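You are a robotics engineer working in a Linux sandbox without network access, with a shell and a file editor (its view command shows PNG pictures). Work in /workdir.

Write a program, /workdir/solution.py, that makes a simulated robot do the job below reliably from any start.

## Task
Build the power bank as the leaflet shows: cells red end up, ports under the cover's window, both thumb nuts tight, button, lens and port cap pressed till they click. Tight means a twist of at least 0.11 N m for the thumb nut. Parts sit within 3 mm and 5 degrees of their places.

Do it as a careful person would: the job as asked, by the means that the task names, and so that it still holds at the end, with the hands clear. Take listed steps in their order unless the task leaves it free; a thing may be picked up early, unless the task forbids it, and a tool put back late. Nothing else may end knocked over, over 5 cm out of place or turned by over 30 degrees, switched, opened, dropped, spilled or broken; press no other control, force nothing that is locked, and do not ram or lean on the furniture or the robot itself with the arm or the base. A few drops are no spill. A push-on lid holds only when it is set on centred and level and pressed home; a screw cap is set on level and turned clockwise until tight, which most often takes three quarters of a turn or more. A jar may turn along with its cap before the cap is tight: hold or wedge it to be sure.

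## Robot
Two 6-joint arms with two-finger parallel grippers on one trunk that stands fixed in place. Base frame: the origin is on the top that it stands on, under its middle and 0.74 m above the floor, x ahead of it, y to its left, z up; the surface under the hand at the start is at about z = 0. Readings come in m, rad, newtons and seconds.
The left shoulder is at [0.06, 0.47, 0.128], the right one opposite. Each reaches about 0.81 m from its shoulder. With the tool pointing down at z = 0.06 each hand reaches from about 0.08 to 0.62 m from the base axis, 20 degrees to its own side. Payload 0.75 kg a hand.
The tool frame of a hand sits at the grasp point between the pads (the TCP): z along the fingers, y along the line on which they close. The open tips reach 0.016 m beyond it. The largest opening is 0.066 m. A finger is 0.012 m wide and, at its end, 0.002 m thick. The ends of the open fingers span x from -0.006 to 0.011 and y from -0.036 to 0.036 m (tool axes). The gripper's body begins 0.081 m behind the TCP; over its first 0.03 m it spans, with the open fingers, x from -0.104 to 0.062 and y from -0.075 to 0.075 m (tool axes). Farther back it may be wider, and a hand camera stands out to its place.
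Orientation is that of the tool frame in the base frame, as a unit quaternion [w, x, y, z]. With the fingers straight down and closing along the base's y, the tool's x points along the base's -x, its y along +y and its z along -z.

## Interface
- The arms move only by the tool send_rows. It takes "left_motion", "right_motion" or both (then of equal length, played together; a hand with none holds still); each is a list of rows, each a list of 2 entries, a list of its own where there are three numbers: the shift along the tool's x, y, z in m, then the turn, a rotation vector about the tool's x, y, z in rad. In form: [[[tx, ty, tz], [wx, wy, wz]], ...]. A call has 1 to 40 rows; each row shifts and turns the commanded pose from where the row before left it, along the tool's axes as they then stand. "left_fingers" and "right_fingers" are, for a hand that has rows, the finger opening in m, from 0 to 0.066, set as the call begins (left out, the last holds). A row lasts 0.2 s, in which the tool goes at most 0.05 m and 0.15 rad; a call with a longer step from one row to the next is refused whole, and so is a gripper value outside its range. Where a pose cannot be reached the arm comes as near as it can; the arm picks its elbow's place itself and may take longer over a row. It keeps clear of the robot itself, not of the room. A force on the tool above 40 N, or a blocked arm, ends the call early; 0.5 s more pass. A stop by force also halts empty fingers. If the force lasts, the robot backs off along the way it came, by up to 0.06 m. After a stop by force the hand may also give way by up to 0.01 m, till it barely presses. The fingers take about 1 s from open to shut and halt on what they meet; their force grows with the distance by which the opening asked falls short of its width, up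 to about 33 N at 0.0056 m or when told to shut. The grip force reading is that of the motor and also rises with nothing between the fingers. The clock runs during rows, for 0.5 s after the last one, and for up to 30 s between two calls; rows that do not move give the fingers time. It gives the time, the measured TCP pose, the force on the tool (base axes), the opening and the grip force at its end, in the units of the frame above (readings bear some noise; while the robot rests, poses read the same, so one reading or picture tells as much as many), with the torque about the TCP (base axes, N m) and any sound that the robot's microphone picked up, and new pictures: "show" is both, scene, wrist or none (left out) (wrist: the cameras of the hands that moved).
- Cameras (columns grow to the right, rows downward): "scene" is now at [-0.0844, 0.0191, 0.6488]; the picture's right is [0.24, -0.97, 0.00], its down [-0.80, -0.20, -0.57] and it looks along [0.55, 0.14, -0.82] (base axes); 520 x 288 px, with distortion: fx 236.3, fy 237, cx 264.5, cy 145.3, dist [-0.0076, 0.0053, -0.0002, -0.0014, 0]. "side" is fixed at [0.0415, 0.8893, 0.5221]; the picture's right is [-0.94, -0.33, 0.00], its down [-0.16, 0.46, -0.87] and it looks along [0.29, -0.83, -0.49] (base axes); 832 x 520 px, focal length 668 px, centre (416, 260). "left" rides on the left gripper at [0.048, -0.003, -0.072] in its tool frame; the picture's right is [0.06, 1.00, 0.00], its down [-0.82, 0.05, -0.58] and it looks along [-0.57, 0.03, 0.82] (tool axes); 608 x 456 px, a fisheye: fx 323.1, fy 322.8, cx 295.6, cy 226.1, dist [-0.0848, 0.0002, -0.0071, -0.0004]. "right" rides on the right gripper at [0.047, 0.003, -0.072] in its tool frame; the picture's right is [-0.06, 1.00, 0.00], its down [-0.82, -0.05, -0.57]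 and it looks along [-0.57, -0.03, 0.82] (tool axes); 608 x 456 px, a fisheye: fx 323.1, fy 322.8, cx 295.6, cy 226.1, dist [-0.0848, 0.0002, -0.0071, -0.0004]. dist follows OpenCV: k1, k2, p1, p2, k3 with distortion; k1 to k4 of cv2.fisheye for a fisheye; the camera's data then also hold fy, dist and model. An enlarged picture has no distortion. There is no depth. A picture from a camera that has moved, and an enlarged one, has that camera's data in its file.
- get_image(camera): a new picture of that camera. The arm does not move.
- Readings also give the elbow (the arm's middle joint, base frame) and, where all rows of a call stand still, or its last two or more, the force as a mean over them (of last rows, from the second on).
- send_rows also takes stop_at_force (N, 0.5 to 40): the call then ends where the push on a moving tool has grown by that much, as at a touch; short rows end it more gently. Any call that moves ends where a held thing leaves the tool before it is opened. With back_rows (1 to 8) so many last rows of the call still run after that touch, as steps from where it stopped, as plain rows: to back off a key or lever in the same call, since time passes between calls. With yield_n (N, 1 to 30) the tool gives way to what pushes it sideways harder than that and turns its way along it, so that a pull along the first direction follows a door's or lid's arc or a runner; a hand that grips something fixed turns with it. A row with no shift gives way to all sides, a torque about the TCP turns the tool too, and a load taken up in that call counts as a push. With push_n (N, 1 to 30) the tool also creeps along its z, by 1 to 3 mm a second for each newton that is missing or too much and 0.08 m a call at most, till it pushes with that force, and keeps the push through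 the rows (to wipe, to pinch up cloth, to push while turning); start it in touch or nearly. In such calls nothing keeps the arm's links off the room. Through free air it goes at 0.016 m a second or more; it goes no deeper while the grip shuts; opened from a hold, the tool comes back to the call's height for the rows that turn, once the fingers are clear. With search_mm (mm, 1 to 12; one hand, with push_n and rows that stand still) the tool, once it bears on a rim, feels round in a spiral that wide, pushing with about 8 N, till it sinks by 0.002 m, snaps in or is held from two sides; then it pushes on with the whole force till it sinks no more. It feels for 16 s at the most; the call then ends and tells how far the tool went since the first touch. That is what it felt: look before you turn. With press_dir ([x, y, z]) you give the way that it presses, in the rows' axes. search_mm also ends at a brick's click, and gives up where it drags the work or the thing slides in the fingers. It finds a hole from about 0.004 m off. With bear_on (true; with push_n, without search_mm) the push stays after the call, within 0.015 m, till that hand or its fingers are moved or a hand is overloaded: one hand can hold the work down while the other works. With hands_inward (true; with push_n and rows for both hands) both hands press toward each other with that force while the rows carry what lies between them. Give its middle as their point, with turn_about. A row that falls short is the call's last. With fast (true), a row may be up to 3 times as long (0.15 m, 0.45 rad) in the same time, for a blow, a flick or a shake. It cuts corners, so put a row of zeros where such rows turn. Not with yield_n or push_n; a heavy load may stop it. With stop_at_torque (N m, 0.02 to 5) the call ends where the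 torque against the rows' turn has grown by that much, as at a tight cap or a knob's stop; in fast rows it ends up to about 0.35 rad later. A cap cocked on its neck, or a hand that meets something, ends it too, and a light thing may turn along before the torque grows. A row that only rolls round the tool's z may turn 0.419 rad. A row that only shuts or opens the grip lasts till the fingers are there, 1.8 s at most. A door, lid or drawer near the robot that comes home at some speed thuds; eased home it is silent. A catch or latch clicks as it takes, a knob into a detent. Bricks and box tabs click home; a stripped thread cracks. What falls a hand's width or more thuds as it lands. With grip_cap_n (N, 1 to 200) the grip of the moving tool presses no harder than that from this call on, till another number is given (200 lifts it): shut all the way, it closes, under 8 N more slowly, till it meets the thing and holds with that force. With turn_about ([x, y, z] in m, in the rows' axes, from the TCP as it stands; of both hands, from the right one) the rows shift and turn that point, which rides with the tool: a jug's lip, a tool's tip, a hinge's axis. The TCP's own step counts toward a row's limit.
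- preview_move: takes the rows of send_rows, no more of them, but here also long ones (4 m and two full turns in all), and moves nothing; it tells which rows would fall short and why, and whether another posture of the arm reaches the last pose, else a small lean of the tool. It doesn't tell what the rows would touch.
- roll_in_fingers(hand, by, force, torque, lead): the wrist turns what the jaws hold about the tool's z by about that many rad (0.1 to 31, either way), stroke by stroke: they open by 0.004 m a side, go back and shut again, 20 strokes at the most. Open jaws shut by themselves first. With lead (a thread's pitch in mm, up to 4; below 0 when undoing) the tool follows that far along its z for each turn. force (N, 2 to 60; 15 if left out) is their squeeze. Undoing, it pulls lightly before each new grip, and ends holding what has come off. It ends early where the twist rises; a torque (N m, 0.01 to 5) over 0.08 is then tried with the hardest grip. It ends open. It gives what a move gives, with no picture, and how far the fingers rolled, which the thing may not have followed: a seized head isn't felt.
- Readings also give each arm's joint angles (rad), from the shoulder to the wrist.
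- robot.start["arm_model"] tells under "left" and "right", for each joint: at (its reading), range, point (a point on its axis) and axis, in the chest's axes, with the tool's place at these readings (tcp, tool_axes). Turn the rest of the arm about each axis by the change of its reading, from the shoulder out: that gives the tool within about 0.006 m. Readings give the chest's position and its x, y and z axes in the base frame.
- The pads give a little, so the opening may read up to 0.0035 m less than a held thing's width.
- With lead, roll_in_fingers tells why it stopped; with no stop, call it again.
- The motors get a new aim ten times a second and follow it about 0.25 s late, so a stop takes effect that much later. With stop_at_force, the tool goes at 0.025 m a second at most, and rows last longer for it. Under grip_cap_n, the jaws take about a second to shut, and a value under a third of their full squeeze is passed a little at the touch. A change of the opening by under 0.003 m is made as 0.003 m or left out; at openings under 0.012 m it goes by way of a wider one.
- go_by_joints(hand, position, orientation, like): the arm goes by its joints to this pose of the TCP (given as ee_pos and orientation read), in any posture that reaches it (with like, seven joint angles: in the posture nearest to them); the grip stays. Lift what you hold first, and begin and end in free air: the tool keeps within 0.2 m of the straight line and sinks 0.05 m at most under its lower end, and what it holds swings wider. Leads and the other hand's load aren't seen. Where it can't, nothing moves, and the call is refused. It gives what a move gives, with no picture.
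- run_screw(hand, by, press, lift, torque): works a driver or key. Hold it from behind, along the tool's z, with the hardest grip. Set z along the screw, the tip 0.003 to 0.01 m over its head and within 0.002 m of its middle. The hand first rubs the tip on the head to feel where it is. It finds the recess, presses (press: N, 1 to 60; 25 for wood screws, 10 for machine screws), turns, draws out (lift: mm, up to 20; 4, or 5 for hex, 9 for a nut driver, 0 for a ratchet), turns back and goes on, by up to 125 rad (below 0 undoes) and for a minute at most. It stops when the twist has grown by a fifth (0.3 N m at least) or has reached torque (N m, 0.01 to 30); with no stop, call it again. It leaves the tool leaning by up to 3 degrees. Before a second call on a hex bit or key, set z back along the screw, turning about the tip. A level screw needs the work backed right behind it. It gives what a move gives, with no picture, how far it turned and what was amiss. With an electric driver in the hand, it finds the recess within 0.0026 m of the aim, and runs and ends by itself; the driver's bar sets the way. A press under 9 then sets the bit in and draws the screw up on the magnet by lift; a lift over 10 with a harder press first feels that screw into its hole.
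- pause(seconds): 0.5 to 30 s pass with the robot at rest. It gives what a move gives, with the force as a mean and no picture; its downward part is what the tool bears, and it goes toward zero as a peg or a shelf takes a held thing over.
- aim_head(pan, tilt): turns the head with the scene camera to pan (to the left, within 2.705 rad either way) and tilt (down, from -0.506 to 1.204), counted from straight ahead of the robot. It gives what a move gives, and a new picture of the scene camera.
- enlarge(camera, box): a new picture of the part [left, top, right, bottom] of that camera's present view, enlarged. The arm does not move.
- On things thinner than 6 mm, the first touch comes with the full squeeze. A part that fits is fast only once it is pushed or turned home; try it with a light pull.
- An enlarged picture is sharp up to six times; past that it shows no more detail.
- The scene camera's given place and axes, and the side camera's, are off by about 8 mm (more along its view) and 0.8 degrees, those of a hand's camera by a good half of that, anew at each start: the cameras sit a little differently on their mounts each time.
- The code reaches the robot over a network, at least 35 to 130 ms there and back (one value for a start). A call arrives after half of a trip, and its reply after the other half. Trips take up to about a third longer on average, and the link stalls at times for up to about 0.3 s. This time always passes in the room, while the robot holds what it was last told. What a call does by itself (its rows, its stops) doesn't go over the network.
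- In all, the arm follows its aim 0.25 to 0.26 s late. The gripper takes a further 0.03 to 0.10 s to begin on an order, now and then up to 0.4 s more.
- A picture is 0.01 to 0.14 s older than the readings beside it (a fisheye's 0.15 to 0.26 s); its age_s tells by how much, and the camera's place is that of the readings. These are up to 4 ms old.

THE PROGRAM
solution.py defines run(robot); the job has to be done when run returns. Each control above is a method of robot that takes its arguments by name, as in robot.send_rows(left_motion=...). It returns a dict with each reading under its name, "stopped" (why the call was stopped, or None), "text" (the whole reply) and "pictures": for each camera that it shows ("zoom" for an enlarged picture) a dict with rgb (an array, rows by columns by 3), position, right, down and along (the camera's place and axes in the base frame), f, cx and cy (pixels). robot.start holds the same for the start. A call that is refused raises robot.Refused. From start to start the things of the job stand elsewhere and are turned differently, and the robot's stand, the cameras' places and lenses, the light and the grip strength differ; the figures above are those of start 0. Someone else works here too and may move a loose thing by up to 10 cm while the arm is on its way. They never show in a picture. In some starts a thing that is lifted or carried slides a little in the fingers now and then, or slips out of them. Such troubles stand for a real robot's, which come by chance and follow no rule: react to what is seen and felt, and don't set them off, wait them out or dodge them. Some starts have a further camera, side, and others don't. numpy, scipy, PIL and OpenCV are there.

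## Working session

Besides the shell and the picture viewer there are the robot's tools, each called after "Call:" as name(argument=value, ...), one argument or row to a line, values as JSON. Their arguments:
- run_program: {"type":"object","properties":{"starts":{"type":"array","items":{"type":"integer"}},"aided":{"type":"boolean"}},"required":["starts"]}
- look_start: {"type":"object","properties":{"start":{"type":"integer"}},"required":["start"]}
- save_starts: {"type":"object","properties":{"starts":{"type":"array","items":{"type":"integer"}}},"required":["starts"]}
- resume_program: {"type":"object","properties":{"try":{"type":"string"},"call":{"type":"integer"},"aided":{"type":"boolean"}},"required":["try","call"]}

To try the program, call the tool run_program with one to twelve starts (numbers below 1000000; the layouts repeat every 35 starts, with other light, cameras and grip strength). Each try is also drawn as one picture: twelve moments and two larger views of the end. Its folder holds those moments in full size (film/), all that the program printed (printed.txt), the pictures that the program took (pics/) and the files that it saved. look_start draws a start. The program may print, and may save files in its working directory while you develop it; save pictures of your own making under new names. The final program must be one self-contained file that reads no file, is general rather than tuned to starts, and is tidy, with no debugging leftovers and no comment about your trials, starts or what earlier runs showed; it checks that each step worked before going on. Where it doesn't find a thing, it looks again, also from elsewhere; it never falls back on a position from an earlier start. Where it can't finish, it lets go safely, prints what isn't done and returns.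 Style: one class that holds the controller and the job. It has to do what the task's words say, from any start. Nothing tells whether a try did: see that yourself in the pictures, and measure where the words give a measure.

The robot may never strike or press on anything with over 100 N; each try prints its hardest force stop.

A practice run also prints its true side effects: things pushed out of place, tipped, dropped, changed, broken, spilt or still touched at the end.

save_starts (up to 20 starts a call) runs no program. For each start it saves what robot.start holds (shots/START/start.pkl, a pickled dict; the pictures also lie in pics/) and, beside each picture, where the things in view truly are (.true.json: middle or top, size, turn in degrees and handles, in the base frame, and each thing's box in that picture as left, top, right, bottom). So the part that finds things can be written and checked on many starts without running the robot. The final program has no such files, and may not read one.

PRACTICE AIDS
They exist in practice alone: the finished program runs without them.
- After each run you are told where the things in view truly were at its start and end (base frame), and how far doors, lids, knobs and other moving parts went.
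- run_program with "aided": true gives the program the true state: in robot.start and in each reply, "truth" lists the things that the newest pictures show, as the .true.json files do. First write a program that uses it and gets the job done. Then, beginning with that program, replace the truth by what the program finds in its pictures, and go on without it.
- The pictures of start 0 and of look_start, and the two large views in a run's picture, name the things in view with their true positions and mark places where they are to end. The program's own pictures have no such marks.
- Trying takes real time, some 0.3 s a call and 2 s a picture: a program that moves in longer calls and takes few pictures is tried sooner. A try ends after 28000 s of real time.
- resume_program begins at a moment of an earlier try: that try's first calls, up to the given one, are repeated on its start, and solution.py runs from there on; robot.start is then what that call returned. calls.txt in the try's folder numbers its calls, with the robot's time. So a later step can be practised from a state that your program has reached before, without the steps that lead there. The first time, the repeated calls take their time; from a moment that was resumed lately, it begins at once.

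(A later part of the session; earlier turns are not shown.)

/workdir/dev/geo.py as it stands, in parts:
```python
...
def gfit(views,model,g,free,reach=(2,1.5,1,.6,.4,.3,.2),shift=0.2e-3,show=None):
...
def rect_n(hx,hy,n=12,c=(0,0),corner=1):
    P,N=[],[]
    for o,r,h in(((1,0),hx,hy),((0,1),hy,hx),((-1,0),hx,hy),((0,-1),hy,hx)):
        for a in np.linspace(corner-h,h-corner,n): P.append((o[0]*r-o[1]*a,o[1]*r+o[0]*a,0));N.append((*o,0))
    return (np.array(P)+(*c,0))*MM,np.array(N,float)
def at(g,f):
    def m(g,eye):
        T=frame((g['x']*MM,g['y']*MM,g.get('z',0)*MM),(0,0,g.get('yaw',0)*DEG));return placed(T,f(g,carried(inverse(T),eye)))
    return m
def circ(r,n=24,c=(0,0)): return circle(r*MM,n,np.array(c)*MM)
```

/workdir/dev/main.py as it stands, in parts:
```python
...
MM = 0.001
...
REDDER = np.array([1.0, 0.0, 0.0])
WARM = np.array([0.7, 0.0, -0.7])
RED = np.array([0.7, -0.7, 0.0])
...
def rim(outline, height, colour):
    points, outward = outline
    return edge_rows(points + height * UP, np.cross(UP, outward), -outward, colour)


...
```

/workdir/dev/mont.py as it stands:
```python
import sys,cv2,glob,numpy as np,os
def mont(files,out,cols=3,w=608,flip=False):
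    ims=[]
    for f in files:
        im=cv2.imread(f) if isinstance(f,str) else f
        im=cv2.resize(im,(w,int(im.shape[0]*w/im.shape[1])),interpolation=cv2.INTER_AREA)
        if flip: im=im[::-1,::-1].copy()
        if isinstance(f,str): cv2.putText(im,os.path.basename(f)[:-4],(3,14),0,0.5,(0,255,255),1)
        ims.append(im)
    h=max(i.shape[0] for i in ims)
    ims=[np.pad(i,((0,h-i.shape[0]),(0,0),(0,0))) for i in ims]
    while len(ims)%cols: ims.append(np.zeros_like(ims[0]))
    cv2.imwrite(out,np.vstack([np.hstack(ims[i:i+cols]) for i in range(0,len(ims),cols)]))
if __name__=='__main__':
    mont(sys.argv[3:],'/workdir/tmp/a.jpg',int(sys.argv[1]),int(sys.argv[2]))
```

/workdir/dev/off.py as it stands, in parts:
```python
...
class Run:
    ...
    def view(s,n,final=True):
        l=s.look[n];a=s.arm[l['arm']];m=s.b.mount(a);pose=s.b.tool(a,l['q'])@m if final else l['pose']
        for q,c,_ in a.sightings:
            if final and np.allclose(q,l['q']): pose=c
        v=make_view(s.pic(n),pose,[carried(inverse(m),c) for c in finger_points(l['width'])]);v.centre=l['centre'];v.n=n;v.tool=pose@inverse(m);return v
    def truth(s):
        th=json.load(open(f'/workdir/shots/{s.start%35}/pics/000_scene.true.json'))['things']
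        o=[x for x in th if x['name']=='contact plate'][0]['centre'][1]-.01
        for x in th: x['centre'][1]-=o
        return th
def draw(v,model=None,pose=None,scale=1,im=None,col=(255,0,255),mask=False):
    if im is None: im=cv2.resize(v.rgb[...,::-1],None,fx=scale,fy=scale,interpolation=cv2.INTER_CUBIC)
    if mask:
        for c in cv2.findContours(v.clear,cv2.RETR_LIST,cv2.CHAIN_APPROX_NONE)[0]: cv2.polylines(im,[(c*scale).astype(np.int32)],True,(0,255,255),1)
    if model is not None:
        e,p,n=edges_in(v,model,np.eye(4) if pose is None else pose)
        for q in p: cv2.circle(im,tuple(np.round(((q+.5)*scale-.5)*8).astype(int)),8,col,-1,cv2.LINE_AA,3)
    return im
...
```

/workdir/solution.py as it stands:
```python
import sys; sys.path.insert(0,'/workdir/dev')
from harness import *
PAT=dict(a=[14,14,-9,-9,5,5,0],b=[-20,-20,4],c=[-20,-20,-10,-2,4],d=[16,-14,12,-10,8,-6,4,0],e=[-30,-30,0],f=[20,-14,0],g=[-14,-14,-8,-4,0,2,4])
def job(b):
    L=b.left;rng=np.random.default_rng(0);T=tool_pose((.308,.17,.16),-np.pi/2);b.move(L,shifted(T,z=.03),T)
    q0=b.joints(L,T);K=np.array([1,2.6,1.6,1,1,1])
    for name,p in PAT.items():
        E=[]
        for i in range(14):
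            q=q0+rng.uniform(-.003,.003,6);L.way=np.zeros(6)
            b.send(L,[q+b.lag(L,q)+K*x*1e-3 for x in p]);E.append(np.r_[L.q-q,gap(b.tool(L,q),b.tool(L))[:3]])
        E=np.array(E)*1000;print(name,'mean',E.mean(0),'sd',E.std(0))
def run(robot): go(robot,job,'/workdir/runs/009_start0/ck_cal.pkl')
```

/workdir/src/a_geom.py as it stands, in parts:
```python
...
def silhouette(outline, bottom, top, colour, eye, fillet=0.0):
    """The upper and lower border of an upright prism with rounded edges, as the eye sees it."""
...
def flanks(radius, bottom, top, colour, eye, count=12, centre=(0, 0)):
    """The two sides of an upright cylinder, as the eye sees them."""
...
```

View /workdir/tmp/a.jpg

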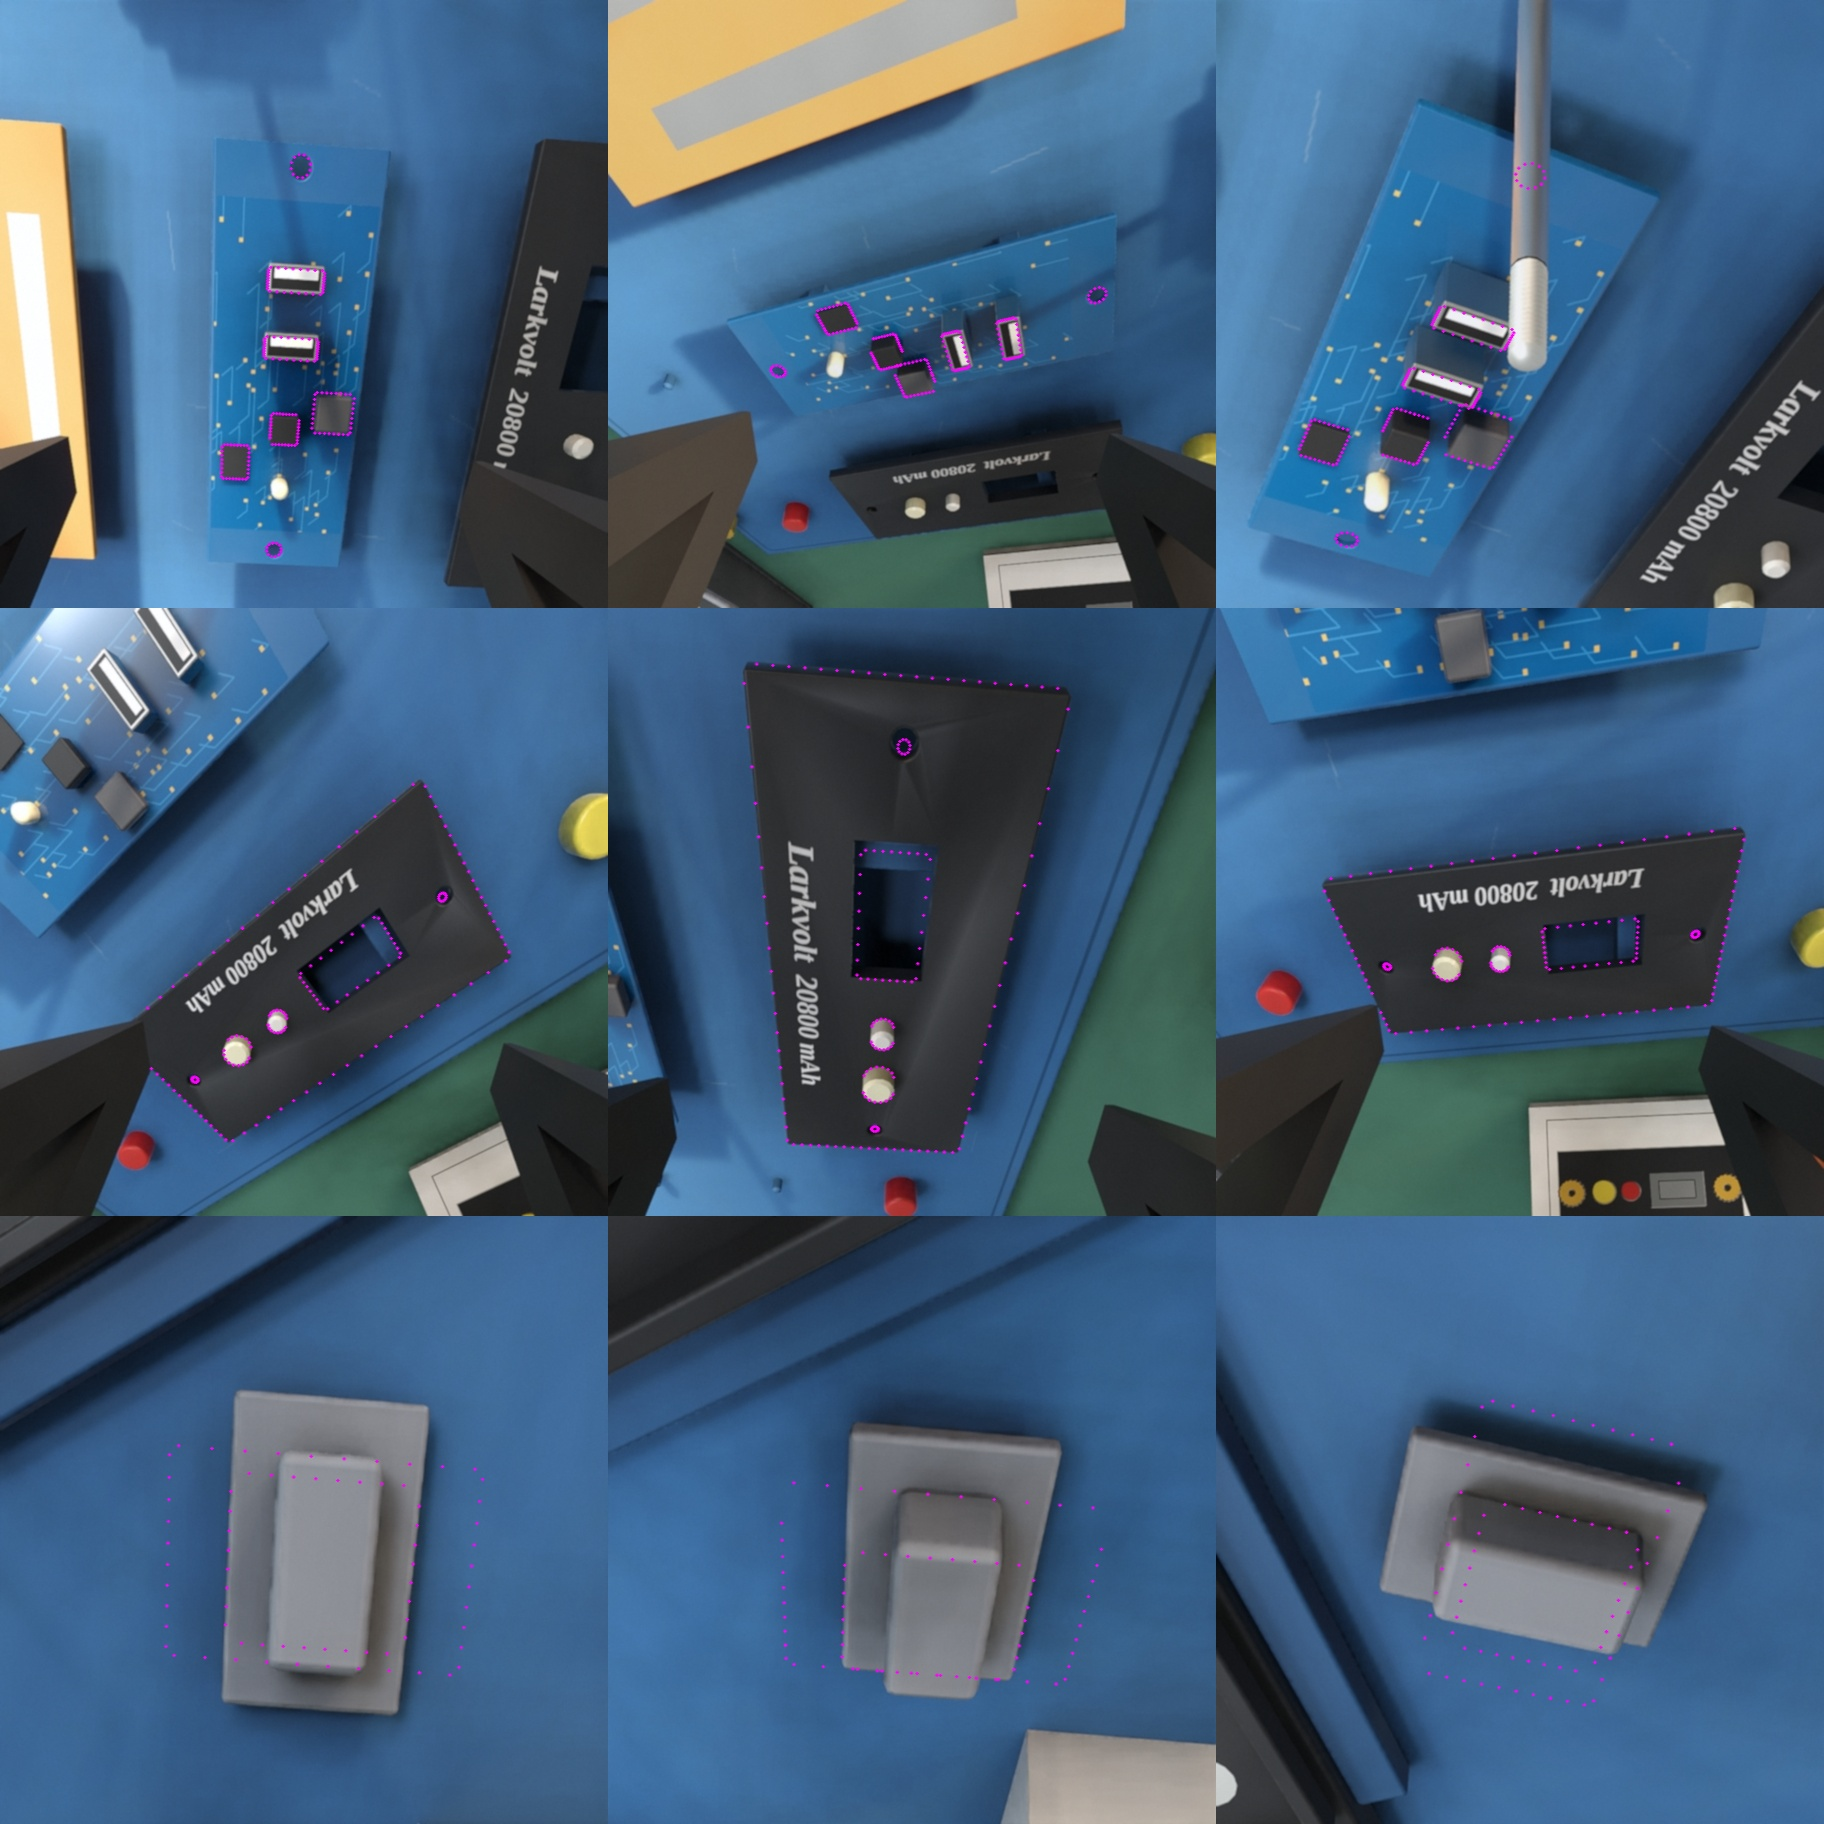

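```bash
cd /workdir/dev; cat > t13.py <<'E'
from geo import *
r=Run('010_start0')
def cap(g,eye):
    e=silhouette(rect_n(g['hx'],g['hy'],10),g['b']*MM,g['t']*MM,REDDER,eye)
    return np.vstack([e,rim(rect_n(g['gx'],g['gy'],8,corner=2),g['h']*MM,REDDER)])
g=dict(x=376,y=161,z=8,yaw=59,hx=11.5,hy=18,b=4,t=5.5,gx=5.5,gy=11.5,h=14.4)
g,i3=gfit([r.view(n) for n in(75,79,83)],at(g,cap),g,[k for k in g if k not in('z',)],reach=(2,1.5,1,.7,.5,.3,.2,.2),shift=.2e-3)
def cyl(col):
    def m(g,eye): return np.vstack([silhouette(circ(g['r']),0,g['h']*MM,col,eye,g['f']*MM),flanks(g['r']*MM,1.5*MM,(g['h']-1.5)*MM,col,eye,6)])
    return m
for ns,col,g in(((87,91),WARM,dict(x=431,y=108,z=8,r=8,h=12,f=1)),((168,172),RED,dict(x=431,y=-92,z=8,r=6.5,h=12,f=1))):
    g,i=gfit([r.view(n) for n in ns],at(g,cyl(col)),g,['x','y','r','h','f'],reach=(2,1.5,1,.7,.5,.3,.2,.2),shift=.2e-3);i3+=i
for n in (176,180,184,188,192,196,200): i3.append(draw(r.view(n)))
mont(i3,'/workdir/tmp/a.jpg',5,380)
E
python3 t13.py; python3 - <<'E'
import sys;sys.path.insert(0,'/workdir/dev')
from off import *
r=Run('010_start0')
for x in r.truth(): print(x['name'],x['centre'],x['yaw'],x['tilt'],x['size'])
E
cat ../runs/010_start0/solution.py
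```

```text
x=376.03(0.13) y=161.16(0.14) yaw=59.03(0.07) hx=11.48(0.03) hy=17.93(0.04) b=4.01(0.25) t=5.55(0.26) gx=5.81(0.02) gy=11.83(0.03) h=14.75(0.24) | res 0.3 off [0.08 0.27 0.18]
x=431.29(0.16) y=108.26(0.17) r=7.95(0.02) h=11.72(0.47) f=0.61(0.39) | res 0.2 off [0.08 0.06 0.05]
x=430.67(0.18) y=-92.12(0.15) r=6.47(0.02) h=12.12(0.44) f=1.00(0.37) | res 0.23 off [0.06 0.23 0.07]
cell cage [0.456, 0.183, 0.028] -122.0 0 [0.088, 0.046, 0.04]
cell [0.264, 0.478, 0.041] 172.0 0 [0.018, 0.018, 0.065]
cell [0.248, 0.39, 0.041] -90.0 0 [0.018, 0.018, 0.065]
cell [0.248, 0.34, 0.041] -90.0 0 [0.018, 0.018, 0.065]
cell [0.248, 0.29, 0.041] -90.0 0 [0.018, 0.018, 0.065]
cell [0.3, 0.44, 0.041] -90.0 0 [0.018, 0.018, 0.065]
cell [0.3, 0.39, 0.041] -90.0 0 [0.018, 0.018, 0.065]
cell [0.3, 0.34, 0.041] -90.0 0 [0.018, 0.018, 0.065]
cell [0.3, 0.29, 0.041] -90.0 0 [0.018, 0.018, 0.065]
contact plate [0.251, 0.01, 0.022] -90.0 0 [0.114, 0.044, 0.004]
spacer [0.325, -0.149, 0.006] -97.0 0 [0.012, 0.012, 0.012]
spacer [0.215, -0.084, 0.014] 175.0 0 [0.012, 0.012, 0.012]
charger board [0.331, 0.01, 0.026] -90.0 0 [0.114, 0.044, 0.012]
orange case [0.413, 0.405, 0.054] -90.0 0 [0.122, 0.058, 0.092]
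top cover [0.418, 0.01, 0.026] -90.0 0 [0.122, 0.058, 0.011]
thumb nut [0.241, -0.15, 0.009] -64.0 42 [0.018, 0.018, 0.013]
import sys; sys.path.insert(0,'/workdir/dev')
from harness import *
def job(b):
    L,R=b.left,b.right
    for t,sz,vs in (((.375,.16,.015),(.018,.018,.008),((-30,-10,.15),(-30,30,.15),(-110,25,.2))),
                    ((.42,.11,.014),(.008,.008,.007),((-60,-10,.14),(-60,30,.16))),
                    ((.418,.01,.024),(.03,.062,.006),((-40,0,.17),(-90,20,.17),(-10,15,.17))),
                    ((.331,.01,.024),(.025,.06,.006),((-90,-10,.17),(-20,25,.17))),
                    ((.308,.118,.12),(.008,.008,.008),((-20,40,.15),(-70,30,.17))),
                    ((.308,.222,.12),(.008,.008,.008),((0,40,.15),)),
                    ((.308,.21,.018),(.03,.025,.004),((0,30,.24),(-80,25,.25))),
                    ((.456,.183,.04),(.045,.045,.01),((-30,-15,.17),(-30,25,.2))),
                    ((.413,.405,.095),(.03,.062,.005),((0,-15,.18),(-90,-10,.18),(0,25,.2))),
                    ((.248,.44,.016),(.016,.016,.008),((0,-15,.2),(-90,25,.22))),
                    ((.248,.29,.045),(.012,.012,.035),((0,35,.2),))):
        for v in vs: peek(b,L,t,sz,*v);print(b.robot.n,t,v)
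    b.park(L)
    for t,sz,vs in (((.42,-.092,.014),(.008,.008,.007),((30,-10,.14),(30,30,.15))),
                    ((.42,-.135,.014),(.016,.016,.008),((30,-10,.14),(30,30,.15))),
                    ((.215,-.084,.014),(.008,.008,.007),((30,-10,.14),(30,30,.15))),
                    ((.241,-.15,.009),(.012,.012,.012),((30,-10,.14),(90,30,.15))),
                    ((.29,0,.016),(.06,.06,.008),((90,60,.2),))):
        for v in vs: peek(b,R,t,sz,*v);print(b.robot.n,t,v)
def run(robot): go(robot,job,'/workdir/runs/009_start0/ck_cal.pkl')
```

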